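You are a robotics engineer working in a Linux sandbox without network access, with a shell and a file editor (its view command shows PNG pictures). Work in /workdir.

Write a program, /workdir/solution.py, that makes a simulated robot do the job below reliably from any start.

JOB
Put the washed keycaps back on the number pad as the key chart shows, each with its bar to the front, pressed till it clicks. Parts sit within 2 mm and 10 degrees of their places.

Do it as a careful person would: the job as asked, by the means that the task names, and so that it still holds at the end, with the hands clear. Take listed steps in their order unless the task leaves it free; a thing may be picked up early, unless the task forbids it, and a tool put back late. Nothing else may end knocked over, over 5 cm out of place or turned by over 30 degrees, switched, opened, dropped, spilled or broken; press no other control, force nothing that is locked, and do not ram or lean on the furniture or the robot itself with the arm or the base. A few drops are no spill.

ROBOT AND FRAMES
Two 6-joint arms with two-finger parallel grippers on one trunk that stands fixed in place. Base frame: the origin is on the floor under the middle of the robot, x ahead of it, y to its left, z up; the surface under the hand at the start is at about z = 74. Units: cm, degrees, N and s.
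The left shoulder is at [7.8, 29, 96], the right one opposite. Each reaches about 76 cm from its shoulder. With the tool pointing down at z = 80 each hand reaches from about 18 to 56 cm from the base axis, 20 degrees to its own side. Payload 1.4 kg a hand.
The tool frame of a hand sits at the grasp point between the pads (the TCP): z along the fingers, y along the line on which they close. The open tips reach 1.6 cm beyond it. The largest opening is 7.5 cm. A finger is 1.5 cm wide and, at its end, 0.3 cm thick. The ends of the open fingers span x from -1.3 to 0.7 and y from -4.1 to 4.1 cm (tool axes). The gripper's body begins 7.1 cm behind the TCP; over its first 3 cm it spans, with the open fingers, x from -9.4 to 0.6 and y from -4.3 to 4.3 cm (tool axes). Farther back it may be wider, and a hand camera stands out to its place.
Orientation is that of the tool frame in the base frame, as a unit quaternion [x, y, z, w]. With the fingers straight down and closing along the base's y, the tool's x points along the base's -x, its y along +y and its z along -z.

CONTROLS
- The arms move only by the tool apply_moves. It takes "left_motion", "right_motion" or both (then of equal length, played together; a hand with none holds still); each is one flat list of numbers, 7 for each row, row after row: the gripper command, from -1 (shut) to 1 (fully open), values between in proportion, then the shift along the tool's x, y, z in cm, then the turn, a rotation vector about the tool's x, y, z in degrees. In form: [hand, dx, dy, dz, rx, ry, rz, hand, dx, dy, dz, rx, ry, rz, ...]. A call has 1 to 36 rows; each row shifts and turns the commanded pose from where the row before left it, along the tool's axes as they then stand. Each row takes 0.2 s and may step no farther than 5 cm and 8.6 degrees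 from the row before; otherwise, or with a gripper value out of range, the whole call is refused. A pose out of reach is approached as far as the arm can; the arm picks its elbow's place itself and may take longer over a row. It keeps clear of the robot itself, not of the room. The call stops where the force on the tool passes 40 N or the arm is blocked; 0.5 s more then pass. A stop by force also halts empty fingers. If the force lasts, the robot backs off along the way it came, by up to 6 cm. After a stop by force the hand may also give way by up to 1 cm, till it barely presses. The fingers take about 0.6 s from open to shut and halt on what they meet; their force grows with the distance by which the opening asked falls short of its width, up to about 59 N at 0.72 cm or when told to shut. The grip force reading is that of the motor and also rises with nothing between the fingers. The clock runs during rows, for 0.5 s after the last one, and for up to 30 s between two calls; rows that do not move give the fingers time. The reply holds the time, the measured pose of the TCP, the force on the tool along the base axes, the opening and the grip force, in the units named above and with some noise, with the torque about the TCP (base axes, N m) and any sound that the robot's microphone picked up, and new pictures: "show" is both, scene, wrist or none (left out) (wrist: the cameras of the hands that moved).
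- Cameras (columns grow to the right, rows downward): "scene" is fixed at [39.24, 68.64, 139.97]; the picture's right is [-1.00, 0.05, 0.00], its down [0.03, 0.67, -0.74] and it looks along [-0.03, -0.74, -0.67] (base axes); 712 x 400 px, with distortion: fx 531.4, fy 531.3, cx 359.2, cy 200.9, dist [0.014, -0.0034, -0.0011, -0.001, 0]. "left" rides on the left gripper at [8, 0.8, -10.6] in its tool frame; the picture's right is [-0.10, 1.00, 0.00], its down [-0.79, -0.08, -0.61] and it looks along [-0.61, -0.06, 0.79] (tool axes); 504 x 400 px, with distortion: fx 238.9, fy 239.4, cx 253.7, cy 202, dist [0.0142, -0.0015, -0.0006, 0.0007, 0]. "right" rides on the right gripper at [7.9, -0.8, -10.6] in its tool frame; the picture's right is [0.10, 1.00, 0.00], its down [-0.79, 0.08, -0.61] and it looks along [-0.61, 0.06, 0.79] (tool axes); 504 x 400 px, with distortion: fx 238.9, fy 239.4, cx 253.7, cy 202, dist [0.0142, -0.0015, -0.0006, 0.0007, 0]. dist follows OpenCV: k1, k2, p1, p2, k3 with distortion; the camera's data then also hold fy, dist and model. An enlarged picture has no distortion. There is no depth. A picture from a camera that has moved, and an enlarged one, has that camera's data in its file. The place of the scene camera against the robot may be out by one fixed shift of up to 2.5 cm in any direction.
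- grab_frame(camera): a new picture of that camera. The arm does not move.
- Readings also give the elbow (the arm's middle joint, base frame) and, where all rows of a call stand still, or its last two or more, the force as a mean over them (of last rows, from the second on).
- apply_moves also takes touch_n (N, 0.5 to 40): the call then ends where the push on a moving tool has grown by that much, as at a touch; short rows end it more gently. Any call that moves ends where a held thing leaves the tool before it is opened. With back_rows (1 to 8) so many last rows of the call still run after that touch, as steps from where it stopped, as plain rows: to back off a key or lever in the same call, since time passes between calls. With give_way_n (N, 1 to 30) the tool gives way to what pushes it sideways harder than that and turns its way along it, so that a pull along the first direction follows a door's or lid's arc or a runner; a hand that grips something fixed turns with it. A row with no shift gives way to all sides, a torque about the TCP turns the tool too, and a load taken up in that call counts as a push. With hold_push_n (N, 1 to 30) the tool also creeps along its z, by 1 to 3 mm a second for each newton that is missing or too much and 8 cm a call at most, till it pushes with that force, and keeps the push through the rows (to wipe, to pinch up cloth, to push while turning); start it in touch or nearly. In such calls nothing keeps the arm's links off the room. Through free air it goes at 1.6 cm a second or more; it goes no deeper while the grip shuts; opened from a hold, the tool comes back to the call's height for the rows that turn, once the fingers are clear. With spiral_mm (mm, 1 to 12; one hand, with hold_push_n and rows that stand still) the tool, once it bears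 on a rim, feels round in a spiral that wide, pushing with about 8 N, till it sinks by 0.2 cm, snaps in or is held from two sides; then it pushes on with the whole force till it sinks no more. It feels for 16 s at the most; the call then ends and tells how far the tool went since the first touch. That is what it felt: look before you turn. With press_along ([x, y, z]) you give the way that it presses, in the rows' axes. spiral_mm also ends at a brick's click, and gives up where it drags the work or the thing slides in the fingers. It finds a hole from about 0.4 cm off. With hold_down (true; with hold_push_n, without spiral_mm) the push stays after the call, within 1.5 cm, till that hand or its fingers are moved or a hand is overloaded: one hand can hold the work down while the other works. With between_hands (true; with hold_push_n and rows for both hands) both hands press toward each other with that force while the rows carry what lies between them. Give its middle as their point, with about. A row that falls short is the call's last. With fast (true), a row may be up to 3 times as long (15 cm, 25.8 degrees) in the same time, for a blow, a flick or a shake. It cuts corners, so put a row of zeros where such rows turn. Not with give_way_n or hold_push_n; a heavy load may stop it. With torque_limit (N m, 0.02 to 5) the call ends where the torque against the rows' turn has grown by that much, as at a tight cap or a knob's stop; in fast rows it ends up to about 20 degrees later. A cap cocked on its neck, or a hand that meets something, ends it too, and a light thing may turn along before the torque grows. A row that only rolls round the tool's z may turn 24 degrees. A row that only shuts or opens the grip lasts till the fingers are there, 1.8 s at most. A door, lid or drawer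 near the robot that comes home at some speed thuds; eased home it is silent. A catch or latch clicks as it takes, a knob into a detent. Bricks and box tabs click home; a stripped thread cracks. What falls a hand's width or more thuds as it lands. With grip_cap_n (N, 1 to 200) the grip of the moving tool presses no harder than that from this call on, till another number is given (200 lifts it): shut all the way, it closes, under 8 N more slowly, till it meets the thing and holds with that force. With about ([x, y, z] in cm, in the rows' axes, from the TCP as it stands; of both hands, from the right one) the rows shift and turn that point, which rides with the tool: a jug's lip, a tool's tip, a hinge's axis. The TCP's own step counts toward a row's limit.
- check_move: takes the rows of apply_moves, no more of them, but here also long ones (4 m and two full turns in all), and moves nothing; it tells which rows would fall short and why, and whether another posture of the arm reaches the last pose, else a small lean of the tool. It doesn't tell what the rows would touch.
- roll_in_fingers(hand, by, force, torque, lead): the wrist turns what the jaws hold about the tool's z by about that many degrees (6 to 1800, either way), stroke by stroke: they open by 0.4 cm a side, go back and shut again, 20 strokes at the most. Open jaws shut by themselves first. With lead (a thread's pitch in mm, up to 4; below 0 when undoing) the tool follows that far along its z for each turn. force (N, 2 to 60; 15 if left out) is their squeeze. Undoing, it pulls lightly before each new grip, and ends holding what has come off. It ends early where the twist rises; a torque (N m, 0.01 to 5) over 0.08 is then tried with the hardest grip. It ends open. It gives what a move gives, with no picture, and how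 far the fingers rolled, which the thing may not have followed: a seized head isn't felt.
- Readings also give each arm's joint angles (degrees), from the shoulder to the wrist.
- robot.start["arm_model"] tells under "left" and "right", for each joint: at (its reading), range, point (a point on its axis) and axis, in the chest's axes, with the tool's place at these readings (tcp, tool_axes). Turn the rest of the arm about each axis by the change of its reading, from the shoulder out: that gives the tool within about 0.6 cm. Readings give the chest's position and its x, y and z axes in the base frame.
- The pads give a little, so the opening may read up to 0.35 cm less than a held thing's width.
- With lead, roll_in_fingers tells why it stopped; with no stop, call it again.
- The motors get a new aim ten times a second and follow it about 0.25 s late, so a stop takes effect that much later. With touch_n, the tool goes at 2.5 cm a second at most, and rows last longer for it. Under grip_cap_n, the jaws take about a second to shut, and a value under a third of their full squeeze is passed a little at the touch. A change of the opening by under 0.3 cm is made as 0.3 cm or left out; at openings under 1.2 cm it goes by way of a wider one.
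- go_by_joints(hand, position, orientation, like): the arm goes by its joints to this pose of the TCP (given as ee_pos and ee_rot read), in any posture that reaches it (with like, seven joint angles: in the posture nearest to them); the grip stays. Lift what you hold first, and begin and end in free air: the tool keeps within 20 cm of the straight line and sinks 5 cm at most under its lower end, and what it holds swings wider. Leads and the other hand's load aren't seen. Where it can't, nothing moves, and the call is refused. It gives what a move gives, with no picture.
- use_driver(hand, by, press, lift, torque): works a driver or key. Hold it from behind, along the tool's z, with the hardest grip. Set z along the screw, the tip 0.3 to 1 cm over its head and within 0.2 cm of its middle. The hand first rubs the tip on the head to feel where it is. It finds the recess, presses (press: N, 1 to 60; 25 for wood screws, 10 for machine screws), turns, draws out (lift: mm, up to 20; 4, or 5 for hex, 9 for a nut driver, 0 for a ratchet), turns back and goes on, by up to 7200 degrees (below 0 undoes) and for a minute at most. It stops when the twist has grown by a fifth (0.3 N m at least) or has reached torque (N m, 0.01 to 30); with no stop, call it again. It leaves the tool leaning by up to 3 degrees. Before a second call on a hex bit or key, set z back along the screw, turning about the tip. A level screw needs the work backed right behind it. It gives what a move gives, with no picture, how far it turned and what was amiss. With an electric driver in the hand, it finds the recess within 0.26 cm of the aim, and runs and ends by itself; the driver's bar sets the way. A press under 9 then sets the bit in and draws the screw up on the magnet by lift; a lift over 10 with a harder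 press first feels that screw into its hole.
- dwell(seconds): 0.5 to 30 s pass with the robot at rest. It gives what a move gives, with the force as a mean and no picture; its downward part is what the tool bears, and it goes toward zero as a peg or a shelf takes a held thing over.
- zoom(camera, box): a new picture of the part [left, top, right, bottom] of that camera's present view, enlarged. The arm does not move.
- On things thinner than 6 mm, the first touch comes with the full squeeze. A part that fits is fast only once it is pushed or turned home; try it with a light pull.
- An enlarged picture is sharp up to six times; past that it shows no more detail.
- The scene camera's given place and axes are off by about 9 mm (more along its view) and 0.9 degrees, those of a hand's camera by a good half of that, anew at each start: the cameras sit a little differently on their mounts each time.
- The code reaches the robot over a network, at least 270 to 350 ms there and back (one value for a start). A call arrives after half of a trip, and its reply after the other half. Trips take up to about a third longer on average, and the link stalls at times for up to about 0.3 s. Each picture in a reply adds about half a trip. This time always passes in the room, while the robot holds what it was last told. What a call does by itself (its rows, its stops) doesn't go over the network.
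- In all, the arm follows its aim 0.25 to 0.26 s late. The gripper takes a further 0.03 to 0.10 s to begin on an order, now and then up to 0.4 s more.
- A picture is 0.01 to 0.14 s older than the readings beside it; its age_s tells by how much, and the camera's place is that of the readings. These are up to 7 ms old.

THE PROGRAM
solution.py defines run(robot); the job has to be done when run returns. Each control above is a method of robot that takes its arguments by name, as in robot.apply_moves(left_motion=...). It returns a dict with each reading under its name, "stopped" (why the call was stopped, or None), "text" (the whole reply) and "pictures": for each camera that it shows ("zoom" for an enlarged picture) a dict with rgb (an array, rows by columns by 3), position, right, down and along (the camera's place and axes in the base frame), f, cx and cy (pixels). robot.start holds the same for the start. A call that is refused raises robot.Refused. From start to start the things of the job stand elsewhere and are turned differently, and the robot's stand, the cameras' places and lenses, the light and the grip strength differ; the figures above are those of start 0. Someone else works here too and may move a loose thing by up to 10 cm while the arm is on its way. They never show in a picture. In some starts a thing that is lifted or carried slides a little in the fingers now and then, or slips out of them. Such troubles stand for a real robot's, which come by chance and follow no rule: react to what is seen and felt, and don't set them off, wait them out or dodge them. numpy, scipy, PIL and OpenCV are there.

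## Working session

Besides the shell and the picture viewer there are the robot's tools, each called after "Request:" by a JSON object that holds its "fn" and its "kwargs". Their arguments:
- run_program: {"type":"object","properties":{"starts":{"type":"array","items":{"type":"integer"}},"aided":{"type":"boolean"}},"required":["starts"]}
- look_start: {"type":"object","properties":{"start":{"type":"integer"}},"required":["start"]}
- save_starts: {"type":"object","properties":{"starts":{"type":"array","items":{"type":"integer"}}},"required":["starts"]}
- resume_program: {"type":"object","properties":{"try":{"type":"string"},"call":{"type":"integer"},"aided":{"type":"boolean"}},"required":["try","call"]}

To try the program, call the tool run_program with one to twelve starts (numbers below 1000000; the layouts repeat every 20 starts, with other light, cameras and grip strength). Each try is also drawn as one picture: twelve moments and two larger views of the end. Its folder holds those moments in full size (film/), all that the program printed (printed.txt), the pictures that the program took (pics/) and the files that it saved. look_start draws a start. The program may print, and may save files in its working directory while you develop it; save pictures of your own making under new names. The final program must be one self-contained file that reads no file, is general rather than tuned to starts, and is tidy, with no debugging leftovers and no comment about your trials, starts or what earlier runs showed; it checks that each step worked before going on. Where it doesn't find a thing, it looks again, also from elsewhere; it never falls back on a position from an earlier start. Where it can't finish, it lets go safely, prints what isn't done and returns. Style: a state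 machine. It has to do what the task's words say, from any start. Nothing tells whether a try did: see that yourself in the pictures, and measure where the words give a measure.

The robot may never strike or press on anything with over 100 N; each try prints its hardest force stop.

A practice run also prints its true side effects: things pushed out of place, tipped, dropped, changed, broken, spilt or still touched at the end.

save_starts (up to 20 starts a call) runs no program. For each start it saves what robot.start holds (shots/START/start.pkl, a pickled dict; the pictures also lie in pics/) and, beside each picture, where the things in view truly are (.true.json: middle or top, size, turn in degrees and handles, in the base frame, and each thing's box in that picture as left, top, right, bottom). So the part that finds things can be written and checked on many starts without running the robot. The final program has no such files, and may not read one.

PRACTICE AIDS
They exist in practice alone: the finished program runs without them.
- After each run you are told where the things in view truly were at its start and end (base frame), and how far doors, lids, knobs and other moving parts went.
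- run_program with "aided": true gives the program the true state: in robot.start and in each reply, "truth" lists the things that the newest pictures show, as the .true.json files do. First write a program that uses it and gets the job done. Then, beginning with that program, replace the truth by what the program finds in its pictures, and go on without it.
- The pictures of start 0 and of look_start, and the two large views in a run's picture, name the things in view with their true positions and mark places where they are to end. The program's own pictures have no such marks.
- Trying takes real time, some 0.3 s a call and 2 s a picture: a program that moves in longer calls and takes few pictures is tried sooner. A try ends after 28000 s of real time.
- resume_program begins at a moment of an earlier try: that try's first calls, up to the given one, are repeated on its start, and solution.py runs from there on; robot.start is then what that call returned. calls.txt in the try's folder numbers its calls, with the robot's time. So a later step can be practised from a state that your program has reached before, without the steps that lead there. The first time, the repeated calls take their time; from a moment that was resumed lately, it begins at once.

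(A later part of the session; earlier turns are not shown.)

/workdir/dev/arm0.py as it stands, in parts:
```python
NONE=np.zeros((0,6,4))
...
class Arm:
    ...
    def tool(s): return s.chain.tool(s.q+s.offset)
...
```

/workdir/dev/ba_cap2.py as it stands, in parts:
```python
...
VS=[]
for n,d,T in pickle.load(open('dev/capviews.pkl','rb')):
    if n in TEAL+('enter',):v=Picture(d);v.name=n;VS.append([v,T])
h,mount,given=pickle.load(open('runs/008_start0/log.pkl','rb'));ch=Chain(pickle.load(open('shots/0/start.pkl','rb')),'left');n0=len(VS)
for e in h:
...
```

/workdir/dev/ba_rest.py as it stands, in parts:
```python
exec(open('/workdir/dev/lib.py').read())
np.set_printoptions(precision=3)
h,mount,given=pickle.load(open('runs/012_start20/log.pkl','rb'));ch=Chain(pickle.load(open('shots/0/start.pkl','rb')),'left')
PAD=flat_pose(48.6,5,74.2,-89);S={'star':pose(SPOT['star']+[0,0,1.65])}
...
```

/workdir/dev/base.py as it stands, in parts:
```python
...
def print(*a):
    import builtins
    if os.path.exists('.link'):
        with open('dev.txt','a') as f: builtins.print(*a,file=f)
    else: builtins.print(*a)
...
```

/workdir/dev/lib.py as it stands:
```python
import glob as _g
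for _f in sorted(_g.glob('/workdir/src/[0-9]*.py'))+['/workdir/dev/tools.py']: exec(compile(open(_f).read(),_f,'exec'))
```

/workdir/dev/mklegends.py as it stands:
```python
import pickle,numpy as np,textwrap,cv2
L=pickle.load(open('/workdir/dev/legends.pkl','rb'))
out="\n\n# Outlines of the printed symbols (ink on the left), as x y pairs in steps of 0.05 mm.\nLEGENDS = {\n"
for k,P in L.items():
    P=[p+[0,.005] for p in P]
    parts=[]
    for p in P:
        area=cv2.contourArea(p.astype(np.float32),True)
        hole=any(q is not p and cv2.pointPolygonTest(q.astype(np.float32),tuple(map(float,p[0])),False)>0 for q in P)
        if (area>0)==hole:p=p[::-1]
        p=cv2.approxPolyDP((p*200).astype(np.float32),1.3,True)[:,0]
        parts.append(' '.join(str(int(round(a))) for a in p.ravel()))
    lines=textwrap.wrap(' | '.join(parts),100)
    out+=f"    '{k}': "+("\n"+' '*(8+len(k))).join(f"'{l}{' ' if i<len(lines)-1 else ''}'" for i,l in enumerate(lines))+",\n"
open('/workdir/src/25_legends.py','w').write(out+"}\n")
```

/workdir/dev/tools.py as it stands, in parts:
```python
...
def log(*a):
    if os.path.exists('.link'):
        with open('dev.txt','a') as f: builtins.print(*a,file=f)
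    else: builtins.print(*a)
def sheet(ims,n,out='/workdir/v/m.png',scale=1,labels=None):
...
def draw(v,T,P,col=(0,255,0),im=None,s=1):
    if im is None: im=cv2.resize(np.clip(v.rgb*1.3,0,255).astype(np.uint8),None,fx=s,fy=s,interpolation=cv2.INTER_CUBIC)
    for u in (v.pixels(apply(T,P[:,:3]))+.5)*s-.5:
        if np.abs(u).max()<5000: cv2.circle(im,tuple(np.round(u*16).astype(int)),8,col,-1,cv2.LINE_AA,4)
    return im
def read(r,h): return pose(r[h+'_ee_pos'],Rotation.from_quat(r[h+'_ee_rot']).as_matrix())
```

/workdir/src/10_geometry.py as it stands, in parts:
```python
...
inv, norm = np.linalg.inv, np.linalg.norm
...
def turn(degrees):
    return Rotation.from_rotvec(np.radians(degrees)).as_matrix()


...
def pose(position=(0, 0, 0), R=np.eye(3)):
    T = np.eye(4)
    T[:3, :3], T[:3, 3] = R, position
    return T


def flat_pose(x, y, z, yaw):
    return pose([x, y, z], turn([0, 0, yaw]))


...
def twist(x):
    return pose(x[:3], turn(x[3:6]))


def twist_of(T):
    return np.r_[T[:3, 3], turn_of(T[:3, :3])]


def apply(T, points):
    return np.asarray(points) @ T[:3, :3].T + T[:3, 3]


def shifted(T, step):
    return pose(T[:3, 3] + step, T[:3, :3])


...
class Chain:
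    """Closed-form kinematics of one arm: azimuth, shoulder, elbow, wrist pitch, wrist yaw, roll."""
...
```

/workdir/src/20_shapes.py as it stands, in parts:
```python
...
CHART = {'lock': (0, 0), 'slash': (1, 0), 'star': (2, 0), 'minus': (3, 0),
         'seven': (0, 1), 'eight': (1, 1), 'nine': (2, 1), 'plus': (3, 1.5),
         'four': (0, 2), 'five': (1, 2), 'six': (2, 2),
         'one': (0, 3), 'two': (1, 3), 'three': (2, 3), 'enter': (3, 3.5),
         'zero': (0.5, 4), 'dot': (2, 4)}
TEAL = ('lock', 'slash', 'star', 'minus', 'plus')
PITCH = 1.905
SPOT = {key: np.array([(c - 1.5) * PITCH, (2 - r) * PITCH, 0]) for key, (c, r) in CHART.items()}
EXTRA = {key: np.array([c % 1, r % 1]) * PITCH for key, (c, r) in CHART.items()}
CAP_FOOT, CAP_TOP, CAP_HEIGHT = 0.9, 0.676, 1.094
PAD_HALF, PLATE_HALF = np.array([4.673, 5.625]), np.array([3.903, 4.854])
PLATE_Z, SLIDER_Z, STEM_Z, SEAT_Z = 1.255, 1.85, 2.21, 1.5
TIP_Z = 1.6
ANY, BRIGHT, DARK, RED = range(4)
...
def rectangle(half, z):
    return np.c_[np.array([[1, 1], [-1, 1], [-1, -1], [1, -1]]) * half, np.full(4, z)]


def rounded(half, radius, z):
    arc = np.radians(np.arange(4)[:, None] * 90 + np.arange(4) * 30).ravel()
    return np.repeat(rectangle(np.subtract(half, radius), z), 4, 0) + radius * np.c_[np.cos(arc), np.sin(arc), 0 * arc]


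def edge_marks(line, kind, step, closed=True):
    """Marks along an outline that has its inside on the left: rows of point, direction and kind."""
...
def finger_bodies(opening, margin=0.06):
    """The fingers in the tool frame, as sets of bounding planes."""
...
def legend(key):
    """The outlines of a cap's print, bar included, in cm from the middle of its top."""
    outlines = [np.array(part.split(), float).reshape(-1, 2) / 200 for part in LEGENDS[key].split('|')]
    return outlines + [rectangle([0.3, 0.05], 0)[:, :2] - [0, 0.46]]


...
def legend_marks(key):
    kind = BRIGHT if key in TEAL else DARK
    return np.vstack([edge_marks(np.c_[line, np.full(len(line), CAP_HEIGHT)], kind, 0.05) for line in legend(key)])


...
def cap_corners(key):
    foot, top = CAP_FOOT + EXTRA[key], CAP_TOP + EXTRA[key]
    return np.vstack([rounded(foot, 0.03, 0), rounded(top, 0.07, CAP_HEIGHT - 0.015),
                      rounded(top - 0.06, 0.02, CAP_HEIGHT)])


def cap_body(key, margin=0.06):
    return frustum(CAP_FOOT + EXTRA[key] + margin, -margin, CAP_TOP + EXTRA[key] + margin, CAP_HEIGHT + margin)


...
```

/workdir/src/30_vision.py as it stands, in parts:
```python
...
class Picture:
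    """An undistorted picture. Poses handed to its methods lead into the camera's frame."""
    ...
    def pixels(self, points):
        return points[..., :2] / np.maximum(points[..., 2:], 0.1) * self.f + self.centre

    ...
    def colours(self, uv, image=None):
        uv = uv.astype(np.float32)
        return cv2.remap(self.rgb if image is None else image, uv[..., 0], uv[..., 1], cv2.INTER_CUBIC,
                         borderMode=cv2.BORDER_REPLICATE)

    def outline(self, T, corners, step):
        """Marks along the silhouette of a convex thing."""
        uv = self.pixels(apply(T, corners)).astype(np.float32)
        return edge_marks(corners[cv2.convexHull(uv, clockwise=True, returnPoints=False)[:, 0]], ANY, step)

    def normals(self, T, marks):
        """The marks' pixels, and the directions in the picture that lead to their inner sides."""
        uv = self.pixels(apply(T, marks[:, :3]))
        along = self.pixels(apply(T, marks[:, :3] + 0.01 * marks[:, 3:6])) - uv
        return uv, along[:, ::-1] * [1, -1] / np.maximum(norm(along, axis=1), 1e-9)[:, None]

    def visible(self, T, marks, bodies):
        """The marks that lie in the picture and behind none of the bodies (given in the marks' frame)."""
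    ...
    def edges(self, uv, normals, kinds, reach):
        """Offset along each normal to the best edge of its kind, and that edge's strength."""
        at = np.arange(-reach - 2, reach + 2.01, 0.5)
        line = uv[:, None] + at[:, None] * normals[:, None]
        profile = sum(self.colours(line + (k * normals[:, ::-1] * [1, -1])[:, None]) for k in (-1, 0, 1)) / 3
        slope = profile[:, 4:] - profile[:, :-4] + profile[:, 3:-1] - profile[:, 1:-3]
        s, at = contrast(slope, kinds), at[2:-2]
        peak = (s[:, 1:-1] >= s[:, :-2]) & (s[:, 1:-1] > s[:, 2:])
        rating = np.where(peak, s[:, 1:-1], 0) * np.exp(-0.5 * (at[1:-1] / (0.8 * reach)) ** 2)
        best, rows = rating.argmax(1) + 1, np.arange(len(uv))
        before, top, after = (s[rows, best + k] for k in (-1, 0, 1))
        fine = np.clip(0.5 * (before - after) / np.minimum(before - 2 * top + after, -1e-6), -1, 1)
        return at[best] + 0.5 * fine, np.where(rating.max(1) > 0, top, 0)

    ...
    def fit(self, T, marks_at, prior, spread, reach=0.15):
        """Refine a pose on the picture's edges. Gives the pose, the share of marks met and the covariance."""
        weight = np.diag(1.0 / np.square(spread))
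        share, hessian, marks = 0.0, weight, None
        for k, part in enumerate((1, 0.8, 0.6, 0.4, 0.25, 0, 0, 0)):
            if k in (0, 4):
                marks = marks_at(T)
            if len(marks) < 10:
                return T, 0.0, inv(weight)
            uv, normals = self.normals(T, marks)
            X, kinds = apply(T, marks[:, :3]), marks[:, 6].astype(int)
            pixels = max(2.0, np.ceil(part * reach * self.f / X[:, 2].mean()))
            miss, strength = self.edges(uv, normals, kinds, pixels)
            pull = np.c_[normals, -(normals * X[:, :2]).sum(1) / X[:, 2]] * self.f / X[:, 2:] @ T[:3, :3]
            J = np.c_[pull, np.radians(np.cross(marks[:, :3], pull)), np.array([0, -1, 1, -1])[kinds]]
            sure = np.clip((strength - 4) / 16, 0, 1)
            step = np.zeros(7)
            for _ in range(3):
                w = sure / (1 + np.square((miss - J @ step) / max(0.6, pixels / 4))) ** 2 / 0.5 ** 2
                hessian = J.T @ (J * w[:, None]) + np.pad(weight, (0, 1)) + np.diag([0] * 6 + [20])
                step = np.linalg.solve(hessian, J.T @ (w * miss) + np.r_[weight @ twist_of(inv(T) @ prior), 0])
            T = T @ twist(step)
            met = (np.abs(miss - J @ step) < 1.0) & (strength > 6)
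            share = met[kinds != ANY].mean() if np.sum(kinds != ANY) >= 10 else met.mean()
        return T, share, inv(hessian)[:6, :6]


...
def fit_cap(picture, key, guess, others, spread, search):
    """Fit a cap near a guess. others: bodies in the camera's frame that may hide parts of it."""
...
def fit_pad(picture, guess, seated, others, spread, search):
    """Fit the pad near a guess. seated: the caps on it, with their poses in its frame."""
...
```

View /workdir/v/m.png

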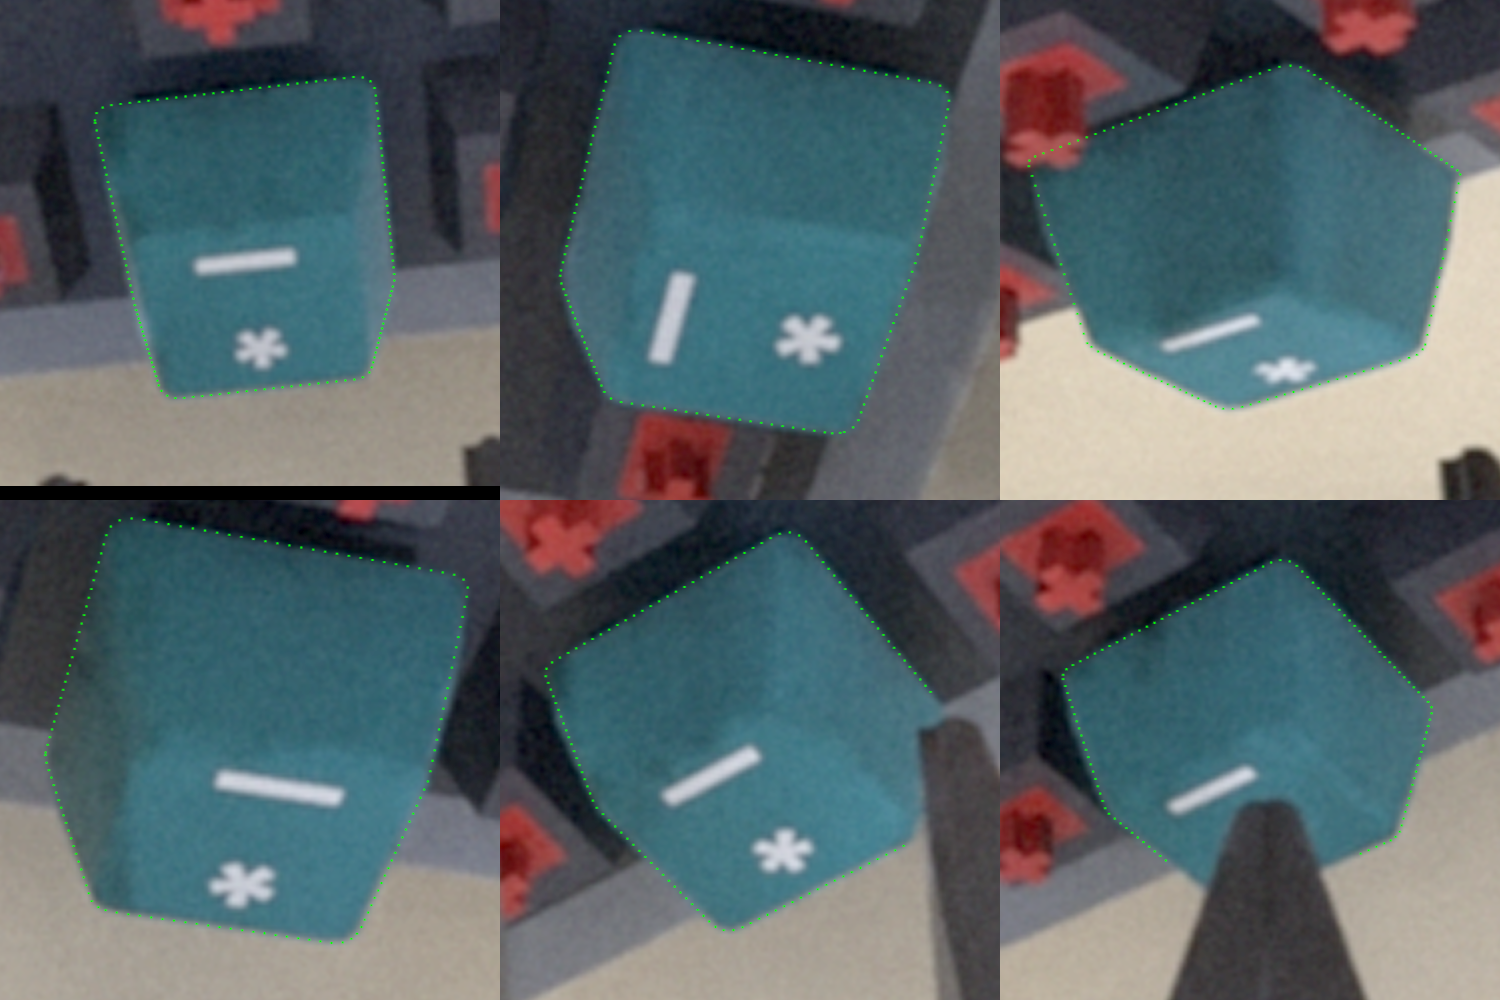

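```bash
cd /workdir; python3 - <<'E'
s=open('src/20_shapes.py').read()
s=s.replace("EXTRA = {key: np.array([c % 1, r % 1]) * PITCH for","EXTRA = {key: np.array([c % 1, r % 1]) * 1.878 for")
s=s.replace("CAP_FOOT, CAP_TOP, CAP_HEIGHT = 0.9, 0.676, 1.094","CAP_FOOT, CAP_TOP, CAP_HEIGHT = 0.91, 0.712, 1.079")
s=s.replace("""    return np.vstack([rounded(foot, 0.03, 0), rounded(top, 0.07, CAP_HEIGHT - 0.015),
                      rounded(top - 0.06, 0.02, CAP_HEIGHT)])""","""    return np.vstack([rounded(foot, 0.113, 0), rounded(top, 0.12, CAP_HEIGHT - 0.03),
                      rounded(top - 0.03, 0.09, CAP_HEIGHT)])""")
open('src/20_shapes.py','w').write(s)
E
cat > dev/legends.py <<'E'
exec(open('/workdir/dev/lib.py').read())
np.set_printoptions(precision=3)
raw=pickle.load(open('dev/capviews.pkl','rb'));VS=[]
for i,(n,d,T) in enumerate(raw):
    if i in (40,42,43):continue
    v=Picture(d);T0=T
    for k in range(2):T,sh,cov=v.fit(T,lambda T:v.visible(T,v.outline(T,cap_corners(n),.025),[]),T0,[1,1,1,3,3,3],.08)
    VS.append([n,v,T,sh,np.sqrt(np.diag(cov))])
# the bar in 3D from the well seen caps
x=np.array([0,-.465,CAP_HEIGHT,.3,.05])
def bar(x):return edge_marks(rectangle(x[3:5],0)+x[:3],DARK,.02)
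for it in range(6):
    A=[];b=[]
    for n,v,T,sh,sd in VS:
        if n not in TEAL+('enter',):continue
        m=bar(x);uv,nn=v.normals(T,m);off,st=v.edges(uv,nn,np.full(len(m),BRIGHT if n in TEAL else DARK),6 if it<3 else 3)
        s=(m[:,:3]-x[:3])/np.r_[x[3:5],1];f=lambda y:(v.pixels(apply(T,s*np.r_[y[3:5],0]+y[:3]))*nn).sum(1)
        J=np.array([(f(x+1e-4*e)-f(x))/1e-4 for e in np.eye(5)]+[np.full(len(m),-1. if n in TEAL else 1.)]).T;w=(st>10)/(1+(off/2)**2)
        A.append(J*w[:,None]);b.append(off*w)
    d=np.linalg.lstsq(np.vstack(A),np.concatenate(b),rcond=None)[0];x+=d[:5]
print('bar',x,'bias px',d[5],[round(float(np.median(abs(q))),2) for q in b])
S=250;HALF=.66;N=int(2*HALF*S);L={};ims=[]
for name in CHART:
    G=[]
    for n,v,T,sh,sd in VS:
        if n!=name:continue
        mk=bar(x);mk[:,6]=BRIGHT if n in TEAL else DARK
        U,sh2,_=v.fit(T,lambda T:np.vstack([mk,v.visible(T,v.outline(T,cap_corners(n),.025),[])]),T,[1,1,1,3,3,3],.08)
        print(n,round(sh,2),round(sh2,2),twist_of(inv(T)@U))
        a=(np.arange(N)+.5)/S-HALF;X,Y=np.meshgrid(a,-a);g=v.colours(v.pixels(apply(U,np.stack([X,Y,X*0+x[2]],-1))))[...,0]
        g=g/np.median(g);g=g-1 if name in TEAL else 1-g
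        g=np.clip(g/np.percentile(g,98),0,1).astype(np.float32);g[g<.25]=0.25;G.append(g)
    M=np.mean(G,0)
    for it in range(2):
        Ws=[cv2.findTransformECC(M,g,np.eye(2,3,dtype=np.float32),cv2.MOTION_AFFINE,(3,50,1e-6),None,5)[1] for g in G];Wm=np.mean(Ws,0)-np.eye(2,3)
        M=np.mean([cv2.warpAffine(g,(W-Wm).astype(np.float32),(N,N),flags=cv2.INTER_LINEAR|cv2.WARP_INVERSE_MAP,borderMode=cv2.BORDER_REPLICATE) for g,W in zip(G,Ws)],0)
    ims.append(M*255)
    cs,_=cv2.findContours((cv2.resize(M,None,fx=4,fy=4,interpolation=cv2.INTER_CUBIC)>.5).astype(np.uint8),cv2.RETR_LIST,cv2.CHAIN_APPROX_NONE)
    P=[]
    for c in cs:
        if cv2.contourArea(c)<2500:continue
        c=cv2.approxPolyDP(c,4,True)[:,0];P.append(np.c_[(c[:,0]+.5)/S/4-HALF,HALF-(c[:,1]+.5)/S/4])
    P.sort(key=lambda p:p[:,1].mean());b=P[0];a=np.vstack(P[1:])
    print('   ',name,len(P),'bar',(b.min(0)+b.max(0))/2,b.max(0)-b.min(0),'glyph',a.min(0),a.max(0))
    L[name]=P[1:]
pickle.dump(L,open('dev/legends.pkl','wb'));sheet(ims,6,scale=.7)
E
cp dev/legends.pkl dev/legends_old.pkl; python3 dev/legends.py
```

```text
bar [ 0.005 -0.468  1.149  0.303  0.048] bias px 0.25750991309723303 [0.67, 0.79, 0.53, 0.36, 0.82, 0.35, 0.42, 0.65, 0.98, 0.44, 0.49, 0.7, 0.26, 0.25, 0.13, 0.15, 0.84, 0.67]
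lock 0.99 1.0 [ 0.001 -0.002  0.008  0.157  0.025 -0.003]
lock 0.91 1.0 [-0.    -0.     0.     0.156  0.025 -0.025]
lock 0.9 1.0 [-0.004 -0.006  0.026  0.79  -0.343 -0.005]
    lock 4 bar [ 0.003 -0.468] [0.612 0.107] glyph [-0.524 -0.042] [0.521 0.31 ]
slash 0.93 1.0 [ 0.004 -0.003  0.016  0.285  0.096 -0.014]
slash 0.94 1.0 [-0.001 -0.    -0.004 -0.134 -0.053  0.02 ]
slash 0.97 1.0 [ 0.001 -0.002 -0.016 -1.149  0.22   0.026]
    slash 2 bar [ 0.004 -0.467] [0.612 0.108] glyph [-0.141 -0.272] [0.137 0.538]
star 0.99 1.0 [ 0.001  0.    -0.003  0.98   0.005  0.05 ]
star 0.96 1.0 [ 0.002  0.001 -0.005  0.444 -0.047  0.098]
star 0.89 1.0 [-0.    -0.     0.001  0.029 -0.143 -0.048]
    star 2 bar [ 0.005 -0.468] [0.616 0.113] glyph [-0.164  0.115] [0.162 0.433]
minus 0.98 1.0 [ 0.003  0.002 -0.026 -0.451 -0.358 -0.049]
minus 0.88 1.0 [-0.001  0.     0.015 -0.136 -0.646 -0.045]
minus 0.88 1.0 [ 0.003 -0.003  0.021  0.887  0.118 -0.051]
    minus 2 bar [ 0.002 -0.467] [0.616 0.112] glyph [-0.49   0.028] [0.489 0.249]
seven 0.88 1.0 [-0.002 -0.003  0.008  0.204 -0.195 -0.067]
seven 0.89 1.0 [ 0.    -0.007  0.005 -0.398  0.173  0.195]
seven 0.9 0.9 [-0.012 -0.001  0.039 -0.897 -0.742 -0.625]
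    seven 2 bar [ 0.015 -0.468] [0.582 0.091] glyph [-0.253 -0.259] [0.267 0.518]
eight 0.97 1.0 [-0.    -0.048  0.029 -3.152 -0.063  0.021]
eight 0.89 1.0 [-0.005 -0.001  0.015  0.667 -0.546 -0.073]
eight 0.86 1.0 [ 0.007 -0.005  0.026  0.716  0.744  0.172]
    eight 4 bar [ 0.004 -0.468] [0.585 0.082] glyph [-0.269 -0.254] [0.263 0.515]
nine 0.96 0.83 [-0.008  0.003 -0.045 -0.881  0.29   0.072]
nine 0.93 1.0 [-0.     0.001 -0.    -0.546  0.04   0.074]
nine 0.85 1.0 [-0.002 -0.005  0.015  0.328 -0.168 -0.028]
    nine 3 bar [-0.01  -0.468] [0.59 0.09] glyph [-0.278 -0.257] [0.25  0.526]
plus 0.95 0.93 [ 0.001  0.    -0.016 -0.351  0.133 -0.043]
plus 0.98 0.93 [ 0.002  0.002 -0.007 -0.392  0.11  -0.129]
plus 0.94 1.0 [-0.     0.004 -0.007 -1.079  0.334  0.073]
    plus 2 bar [ 0.017 -0.467] [0.608 0.111] glyph [-0.29  -0.141] [0.312 0.47 ]
four 0.92 1.0 [-0.001  0.     0.006  0.487 -0.143 -0.012]
four 0.93 1.0 [-0.013 -0.001  0.027  0.557 -0.764  0.02 ]
four 0.85 1.0 [ 0.004  0.002  0.016  1.279  0.208 -0.023]
    four 3 bar [ 0.001 -0.469] [0.585 0.083] glyph [-0.299 -0.257] [0.299 0.514]
five 0.89 1.0 [-0.     0.007 -0.002  0.564 -0.014 -0.015]
five 0.89 1.0 [-0.004  0.001 -0.003 -0.025  0.306  0.098]
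five 0.86 1.0 [-0.003 -0.001  0.012  0.74  -0.204  0.048]
    five 2 bar [ 0.004 -0.467] [0.589 0.088] glyph [-0.27  -0.256] [0.273 0.522]
six 0.93 0.84 [-0.026  0.013 -0.146 -1.572 -0.04   0.175]
six 0.9 1.0 [-0.     0.    -0.002  0.074 -0.056 -0.012]
six 0.84 1.0 [-0.003 -0.004  0.018  0.478 -0.22  -0.02 ]
    six 3 bar [-0.005 -0.468] [0.591 0.091] glyph [-0.274 -0.258] [0.255 0.528]
one 0.96 1.0 [ 0.004 -0.028  0.024 -0.687  0.354  0.306]
one 0.87 0.91 [ 0.003  0.03  -0.018  1.313  0.819  0.665]
    one 2 bar [-0.006 -0.467] [0.599 0.084] glyph [-0.255 -0.259] [0.275 0.506]
two 0.96 1.0 [-0.006 -0.004  0.061 -2.134 -0.426 -0.264]
two 0.91 1.0 [ 0.     0.002 -0.005 -0.019  0.385  0.089]
    two 2 bar [ 0.01  -0.468] [0.591 0.091] glyph [-0.266 -0.259] [0.269 0.52 ]
three 0.95 1.0 [-0.002 -0.002 -0.037 -2.283  0.193  0.099]
three 0.91 1.0 [ 0.032  0.025 -0.195 -1.846  2.22   0.213]
three 0.85 1.0 [ 0.004 -0.003  0.017  0.242  0.377  0.025]
    three 2 bar [ 0.005 -0.468] [0.585 0.083] glyph [-0.275 -0.255] [0.261 0.522]
enter 0.96 0.99 [-0.     0.001 -0.003  0.042 -0.046 -0.007]
enter 0.9 0.83 [-0.001 -0.002  0.009 -0.329  0.095 -0.031]
enter 0.95 0.83 [ 0.002 -0.     0.007  0.316  0.141 -0.115]
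    enter 7 bar [ 0.001 -0.468] [0.578 0.089] glyph [-0.505 -0.012] [0.519 0.274]
zero 0.93 1.0 [-0.006 -0.003 -0.01  -0.905  0.442  0.226]
zero 0.77 0.83 [-0.001  0.    -0.003  0.16  -0.079 -0.014]
    zero 3 bar [ 0.043 -0.467] [0.603 0.091] glyph [-0.231 -0.251] [0.301 0.558]
dot 0.92 1.0 [-0.004 -0.003  0.047 -1.341 -0.457 -0.125]
dot 0.9 1.0 [ 0.003 -0.001 -0.01  -0.503  0.109 -0.101]
dot 0.91 1.0 [-0.001  0.    -0.012 -0.607 -0.044  0.017]
    dot 2 bar [ 0.007 -0.467] [0.584 0.084] glyph [-0.065 -0.117] [0.062 0.019]
```

View /workdir/v/m.png

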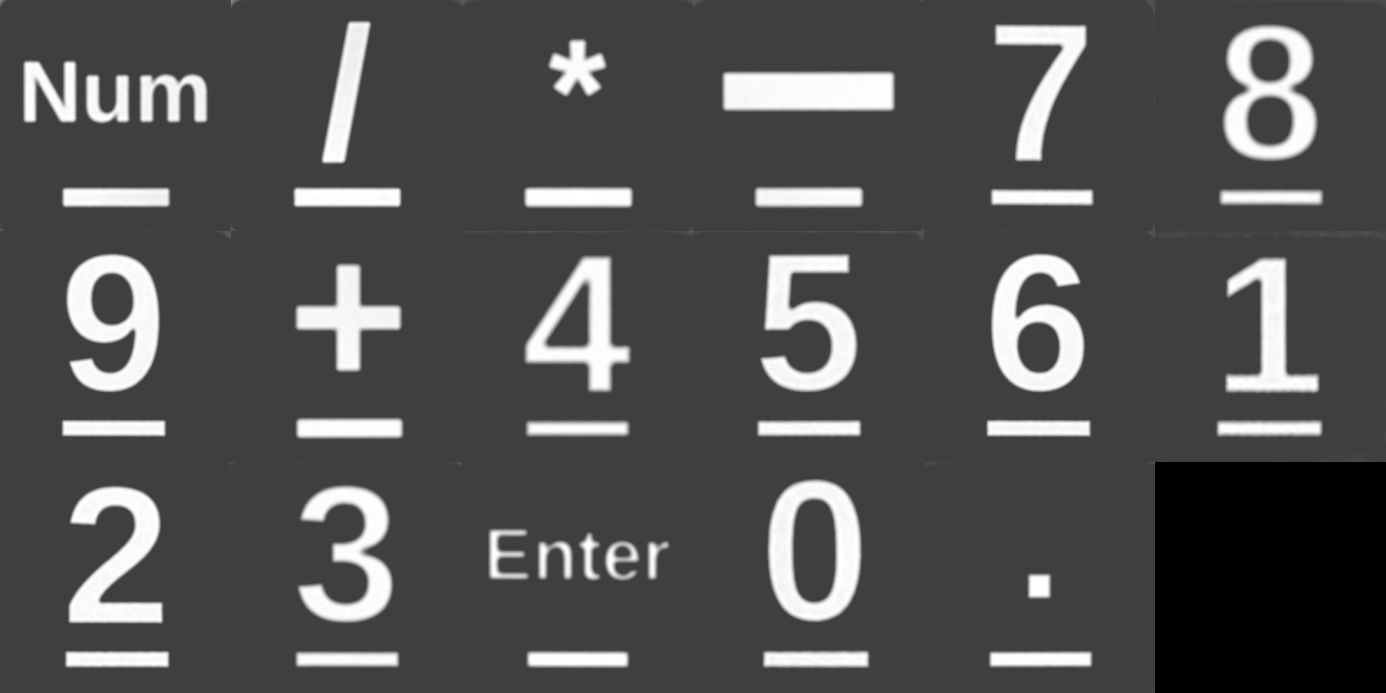

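```bash
cd /workdir; cat > dev/ba_cap3.py <<'E'
exec(open('/workdir/dev/lib.py').read())
np.set_printoptions(precision=3)
D0=dict(hb=.91,rb=.113,ht=.712,rt=.12,h=1.1,bz=.05,bx=.05,ex=.94,zl=1.13,by=-.468,bw=.3,bh=.05,bias=0.,sb=0,rx=0.01,ry=0.01,rz=1.614,ryaw=.5)
names=list(D0);x=np.array(list(D0.values()))
def model(x,n):
    d=dict(zip(names,x));e=np.sign(EXTRA[n])*d['ex'];k=1-np.sqrt(.5)
    return np.vstack([rounded(d['hb']+e,d['rb'],0),rounded(d['ht']+e,d['rt'],d['h']-d['bz']),rounded(d['ht']+e-d['bx'],max(.02,d['rt']-d['bx']),d['h']),rectangle([d['bw'],d['bh']],d['zl'])+[0,d['by'],0]])
def observe(v,T,x,R):
    V=model(x,v.name);h=cv2.convexHull(v.pixels(apply(T,V[:48])).astype(np.float32),clockwise=True,returnPoints=False)[:,0];S=list(zip(h,np.roll(h,-1),[0]*99))
    if inv(T)[2,3]>4:S+=[(48+i,48+(i+1)%4,BRIGHT if v.name in TEAL else DARK) for i in range(4)]
    o=np.array([(i,j,l,k) for i,j,k in S for n in [int(norm(V[i]-V[j])/(.01 if k else .03)+.5)] for l in (np.arange(n)+.5)/max(n,1) if not k or .025<l*norm(V[i]-V[j])<norm(V[i]-V[j])-.025])
    i,j,l,k=o[:,0].astype(int),o[:,1].astype(int),o[:,2],o[:,3].astype(int)
    d=V[j]-V[i];m=np.c_[V[i]+d*l[:,None],d/norm(d,axis=1)[:,None],np.arange(len(i))];uv,n=v.normals(T,m)
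    off,st=v.edges(uv,n,k,R);ok=(st>3)&np.isin(np.arange(len(i)),v.visible(T,m,v.F@T)[:,6])
    return [q[ok] for q in (i,j,l,k,uv+n*off[:,None],n)]
def place(v,T,x):return T@flat_pose(*(SPOT['star']+x[-4:-1]),x[-1]) if v.tied else T
def res(v,T,x,o):
    V=model(x,v.name);i,j,l,k,m,n=o;return ((v.pixels(apply(place(v,T,x),V[i]+(V[j]-V[i])*l[:,None]))-m)*n).sum(1)+np.array([0,-1,1])[k]*x[12]
VS=[];NONE=np.zeros((0,6,4))
for q,(n,d,T) in enumerate(pickle.load(open('dev/capviews.pkl','rb'))):
    if n in TEAL+('enter',):
        v=Picture(d);v.name=n;v.F=NONE;v.tied=False
        T=v.fit(T,lambda T:v.visible(T,v.outline(T,cap_corners(n),.025),[]),T,[1,1,1,3,3,3],.08)[0];VS.append([v,T])
ch=Chain(pickle.load(open('shots/0/start.pkl','rb')),'left');n0=len(VS)
h,mount,given=pickle.load(open('runs/008_start0/log.pkl','rb'))
for e in h:
    if e[0]!='look':continue
    v=Picture(e[1]);v.name='star';v.F=NONE;v.tied=False;W=ch.tool(e[2]+e[3])@mount
    T=inv(W)@pose([38.6,15.9,74.65],turn([0,0,15])@turn([0,102,0]))@pose([0,0,-.55])
    m=(v.rgb[...,2]>1.15*v.rgb[...,0]);c=np.argwhere(m).mean(0)[::-1];X=apply(T,[0,0,.5]);T=shifted(T,np.r_[(c-v.pixels(X))*X[2]/v.f,0])
    T,sh,_=v.fit(T,lambda T:v.outline(T,cap_corners('star'),.05),T,[1,1,1,3,3,3],.3);VS.append([v,T])
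h,mount,given=pickle.load(open('runs/012_start20/log.pkl','rb'));PAD=flat_pose(48.6,5,74.2,-89);looks=[e for e in h if e[0]=='look']
for i,e in enumerate(looks[:5]):
    v=Picture(e[1]);W=ch.tool(e[2]+looks[i+1][3])@mount;v.F=finger_bodies(e[4])@mount;v.name='star';v.tied=True
    hide=np.vstack([v.F,(cap_body('star',.1)@inv(inv(W)@PAD@pose(SPOT['star']+[0,0,1.65])))[None]])
    T,sh,cov=fit_pad(v,inv(W)@PAD,{},hide,[1,1,1,3,3,3],.3);T,sh,cov=fit_pad(v,T,{},hide,[1,1,1,3,3,3],0);VS.append([v,T])
for it,R in enumerate([6,6,5,5,4,4,3,3,3,3,3,3]):
    n=len(x);N=n+6*len(VS);H=np.zeros((N,N));g=np.zeros(N);rr=[]
    for q,(v,T) in enumerate(VS):
        o=observe(v,place(v,T,x),x,R);r=res(v,T,x,o)
        J=np.array([(res(v,T,x+1e-4*np.eye(n)[a],o)-r) for a in range(n)]+[(res(v,T@twist(1e-4*e),x,o)-r)*(not v.tied) for e in np.eye(6)]).T/1e-4
        w=1/(1+(r/(R/3 if it<6 else .5))**2);ix=np.r_[:n,n+6*q:n+6*q+6];H[np.ix_(ix,ix)]+=J.T@(J*w[:,None]);g[ix]+=J.T@(w*r);rr.append((np.median(abs(r)),np.median(abs(r[o[3]>0])) if (o[3]>0).any() else 0))
    H+=np.eye(N)*.5;H[:n,:n]+=np.eye(n)*100;dx=-np.linalg.solve(H,g);x+=dx[:n]
    for q in range(len(VS)):VS[q][1]=VS[q][1]@twist(dx[n+6*q:n+6*q+6])
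print({k:round(float(a),3) for k,a in zip(names,x)});print(np.round(rr,2).T)
ims=[]
for v,T in VS[n0+4:n0+6]+VS[-3:]+VS[:3]:
    T=place(v,T,x);i,j,l,k,m,n=observe(v,T,x,3);V=model(x,v.name);v.rgb=200*(v.rgb/200)**.7;s=3 if v.tied else 2;c=(v.pixels(apply(T,[0,0,.5]))*s).astype(int)
    ims.append(np.pad(draw(v,T,(V[i]+(V[j]-V[i])*l[:,None])[::2],s=s),((200,200),(200,200),(0,0)))[c[1]:c[1]+400,c[0]:c[0]+400])
sheet(ims,4)
E
python3 dev/ba_cap3.py
```

```text
{'hb': 0.911, 'rb': 0.112, 'ht': 0.75, 'rt': 0.156, 'h': 1.056, 'bz': 0.153, 'bx': 0.049, 'ex': 0.949, 'zl': 1.125, 'by': -0.463, 'bw': 0.302, 'bh': 0.049, 'bias': 0.372, 'sb': 0.0, 'rx': 0.017, 'ry': 0.012, 'rz': 1.616, 'ryaw': 0.519}
[[0.07 0.1  0.13 0.11 0.08 0.1  0.18 0.26 0.14 0.17 0.11 0.07 0.08 0.15 0.15 0.16 0.12 0.1  0.24 0.15 0.15 0.1  0.5  0.1  0.14 0.15 0.15 0.11 0.09]
 [0.08 0.08 0.07 0.07 0.03 0.06 0.06 0.16 0.06 0.06 0.07 0.04 0.07 0.13 0.11 0.08 0.12 0.09 0.   0.   0.   0.   0.   0.   0.05 0.03 0.1  0.04 0.03]]
```

View /workdir/v/m.png

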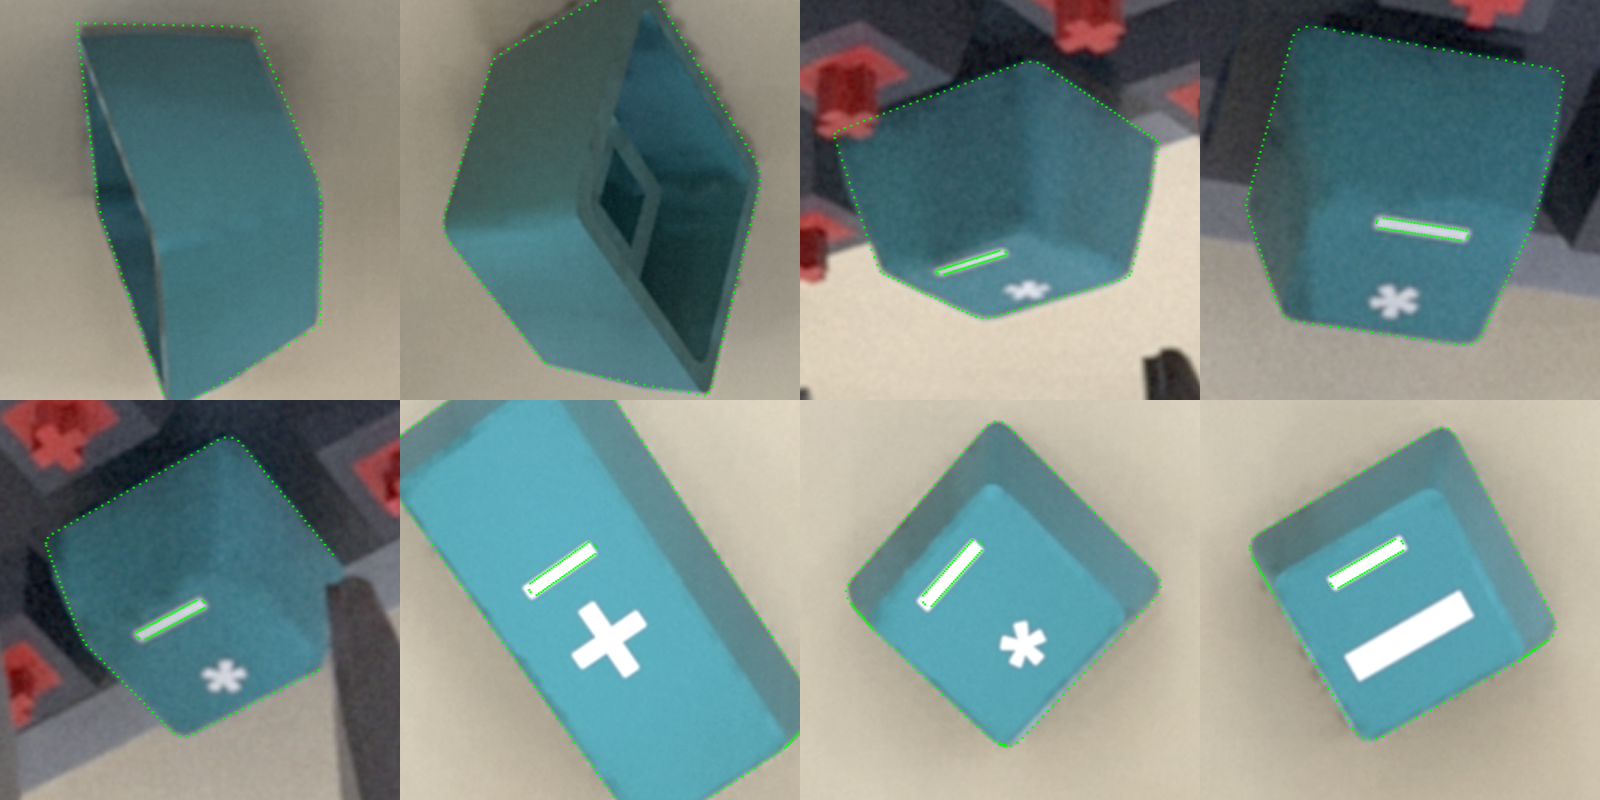

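```bash
cd /workdir; python3 - <<'E'
s=open('src/20_shapes.py').read()
s=s.replace("* 1.878 for","* PITCH for")
s=s.replace("CAP_FOOT, CAP_TOP, CAP_HEIGHT = 0.91, 0.712, 1.079","CAP_FOOT, CAP_TOP, CAP_HEIGHT, PRINT_Z = 0.911, 0.701, 1.056, 1.125")
s=s.replace("""    return np.vstack([rounded(foot, 0.113, 0), rounded(top, 0.12, CAP_HEIGHT - 0.03),
                      rounded(top - 0.03, 0.09, CAP_HEIGHT)])""","""    return np.vstack([rounded(foot, 0.112, 0), rounded(top + 0.049, 0.156, 0.903), rounded(top, 0.107, CAP_HEIGHT)])""")
s=s.replace("np.full(len(line), CAP_HEIGHT)","np.full(len(line), PRINT_Z)").replace("[0, 0.46]]","[0, 0.463]]")
s=s.replace("PLATE_Z, SLIDER_Z, STEM_Z, SEAT_Z = 1.255, 1.85, 2.21, 1.5","PLATE_Z, SLIDER_Z, STEM_Z = 1.255, 1.85, 2.21\nRIM_Z, REST_Z, SEAT_Z = 1.85, 1.616, 1.5  # a cap's foot: on top of its stem, slipped over it, pressed home")
open('src/20_shapes.py','w').write(s)
s=open('src/30_vision.py').read()
s=s.replace('''"""Offset along each normal to the best edge of its kind, and that edge's strength."""''','''"""Offset along each normal to the best edge of its kind, its strength, and which side is the brighter."""''')
s=s.replace("""        return at[best] + 0.5 * fine, np.where(rating.max(1) > 0, top, 0)""","""        grey = profile.mean(2) + 10
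        outer, inner = grey[rows, np.maximum(best - 2, 0)], grey[rows, np.minimum(best + 6, grey.shape[1] - 1)]
        return at[best] + 0.5 * fine, np.where(rating.max(1) > 0, top, 0), np.tanh(3 * (inner - outer) / (inner + outer))""")
s=s.replace("miss, strength = self.edges(","miss, strength, brighter = self.edges(").replace("np.array([0, -1, 1, -1])[kinds]]","-brighter]")
open('src/30_vision.py','w').write(s)
s=open('dev/legends.py').read()
a=s.index('# the bar in 3D');b=s.index('S=250;')
s=s[:a]+"x=np.array([0,-.463,PRINT_Z,.3,.05])\ndef bar(x):return edge_marks(rectangle(x[3:5],0)+x[:3],DARK,.02)\n"+s[b:]
s=s.replace("        print(n,round(sh,2),round(sh2,2),twist_of(inv(T)@U))\n","")
s=s.replace("""    cs,_=cv2.findContours((cv2.resize(M,None,fx=4,fy=4,interpolation=cv2.INTER_CUBIC)>.5).astype(np.uint8),""","""    B=(cv2.resize(M,None,fx=4,fy=4,interpolation=cv2.INTER_CUBIC)>.5).astype(np.uint8)
    row=np.argwhere(B[int((HALF+.38)*1000):int((HALF+.56)*1000),300:1020]);grow=int(round((100-len(row)/(np.ptp(row[:,1])+1))/2))
    B=(cv2.dilate if grow>0 else cv2.erode)(B,cv2.getStructuringElement(cv2.MORPH_ELLIPSE,(2*abs(grow)+1,)*2))
    cs,_=cv2.findContours(B,""")
s=s.replace("L[name]=P[1:]","L[name]=[p-(b.min(0)+b.max(0))/2+[0,-.463] for p in P[1:]]")
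open('dev/legends.py','w').write(s)
s=open('dev/mklegends.py').read().replace("    P=[p+[0,.005] for p in P]\n","").replace("*200","*250").replace("0.05 mm","0.04 mm").replace(",1.3,True",",1.1,True")
open('dev/mklegends.py','w').write(s)
s=open('src/20_shapes.py').read().replace("/ 200 for part","/ 250 for part");open('src/20_shapes.py','w').write(s)
E
python3 dev/legends.py && python3 dev/mklegends.py; wc src/25_legends.py
cat > /tmp/a.py <<'E'
exec(open('/workdir/dev/lib.py').read())
np.set_printoptions(precision=3)
ch=Chain(pickle.load(open('shots/0/start.pkl','rb')),'left')
h,mount,given=pickle.load(open('runs/012_start20/log.pkl','rb'));PAD=flat_pose(48.6,5,74.2,-89);looks=[e for e in h if e[0]=='look']
for i,e in enumerate(looks):
    v=Picture(e[1]);W=ch.tool(e[2]+looks[min(i+1,len(looks)-1)][3])@mount;F=finger_bodies(e[4])@mount
    hide=np.vstack([F,(cap_body('star',.1)@inv(inv(W)@PAD@pose(SPOT['star']+[0,0,1.65])))[None]])
    T,sh,cov=fit_pad(v,inv(W)@PAD,{},hide,[1,1,1,3,3,3],1.3);T,sh,cov=fit_pad(v,T,{},hide,[1,1,1,3,3,3],0)
    U,sh2,cov=fit_cap(v,'star',T@pose(SPOT['star']+[0,0,1.6]),F,[.5,.5,.5,5,5,5],.2)
    print(round(sh,2),round(sh2,2),twist_of(pose(-SPOT['star'])@inv(T)@U),np.sqrt(np.diag(cov)))
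E
python3 /tmp/a.py
```

```text
    lock 4 bar [-0.004 -0.464] [0.604 0.102] glyph [-0.522 -0.035] [0.513 0.311]
    slash 2 bar [ 0.002 -0.463] [0.603 0.1  ] glyph [-0.139 -0.263] [0.131 0.536]
    star 2 bar [ 0.009 -0.463] [0.602 0.099] glyph [-0.153  0.124] [0.159 0.43 ]
    minus 2 bar [-0.004 -0.462] [0.609 0.101] glyph [-0.494  0.038] [0.481 0.249]
    seven 2 bar [ 0.003 -0.464] [0.605 0.102] glyph [-0.276 -0.26 ] [0.266 0.532]
    eight 4 bar [ 0.002 -0.464] [0.609 0.102] glyph [-0.281 -0.258] [0.275 0.536]
    nine 3 bar [-0.006 -0.463] [0.601 0.1  ] glyph [-0.283 -0.258] [0.258 0.538]
    plus 2 bar [ 0.008 -0.463] [0.604 0.1  ] glyph [-0.296 -0.129] [0.301 0.476]
    four 3 bar [ 0.002 -0.463] [0.606 0.1  ] glyph [-0.307 -0.257] [0.312 0.536]
    five 2 bar [-0.    -0.462] [0.605 0.102] glyph [-0.284 -0.258] [0.277 0.54 ]
    six 3 bar [ 0.001 -0.462] [0.604 0.102] glyph [-0.276 -0.258] [0.266 0.54 ]
    one 2 bar [ 0.003 -0.462] [0.611 0.102] glyph [-0.254 -0.263] [0.29  0.534]
    two 2 bar [ 0.015 -0.464] [0.603 0.101] glyph [-0.268 -0.258] [0.28  0.534]
    three 2 bar [ 0.    -0.463] [0.606 0.101] glyph [-0.288 -0.259] [0.266 0.538]
    enter 7 bar [ 0.015 -0.464] [0.601 0.102] glyph [-0.506 -0.011] [0.546 0.29 ]
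    zero 3 bar [ 0.038 -0.463] [0.616 0.101] glyph [-0.242 -0.25 ] [0.304 0.575]
    dot 2 bar [ 0.012 -0.463] [0.602 0.101] glyph [-0.068 -0.119] [0.077 0.034]
  65 1650 6301 src/25_legends.py
0.97 1.0 [ 0.024  0.053  1.578  0.402 -0.214  0.501] [0.002 0.017 0.018 0.254 0.177 0.175]
0.94 1.0 [ 0.047  0.025  1.591  0.355 -0.568  0.581] [0.014 0.005 0.018 0.144 0.33  0.161]
0.93 0.91 [ 0.03   0.054  1.61   0.906 -0.174  1.137] [0.012 0.018 0.009 0.169 0.22  0.309]
0.97 1.0 [ 0.005  0.054  1.583  0.333 -0.041  0.337] [0.004 0.013 0.011 0.185 0.189 0.173]
0.99 1.0 [0.036 0.045 1.579 0.257 0.067 0.844] [0.009 0.015 0.018 0.228 0.285 0.227]
0.98 1.0 [ 0.02   0.019  1.613  0.363 -0.045  0.717] [0.011 0.019 0.019 0.296 0.351 0.28 ]
0.98 1.0 [ 0.03   0.031  1.596  0.27  -0.038  0.819] [0.009 0.014 0.014 0.237 0.285 0.24 ]
0.97 1.0 [0.045 0.052 1.59  0.251 0.039 0.681] [0.009 0.015 0.014 0.251 0.314 0.248]
0.97 1.0 [0.045 0.038 1.592 0.302 0.055 0.297] [0.009 0.015 0.015 0.251 0.318 0.249]
0.97 1.0 [0.014 0.034 1.464 0.313 0.379 0.56 ] [0.006 0.012 0.01  0.159 0.194 0.176]
```

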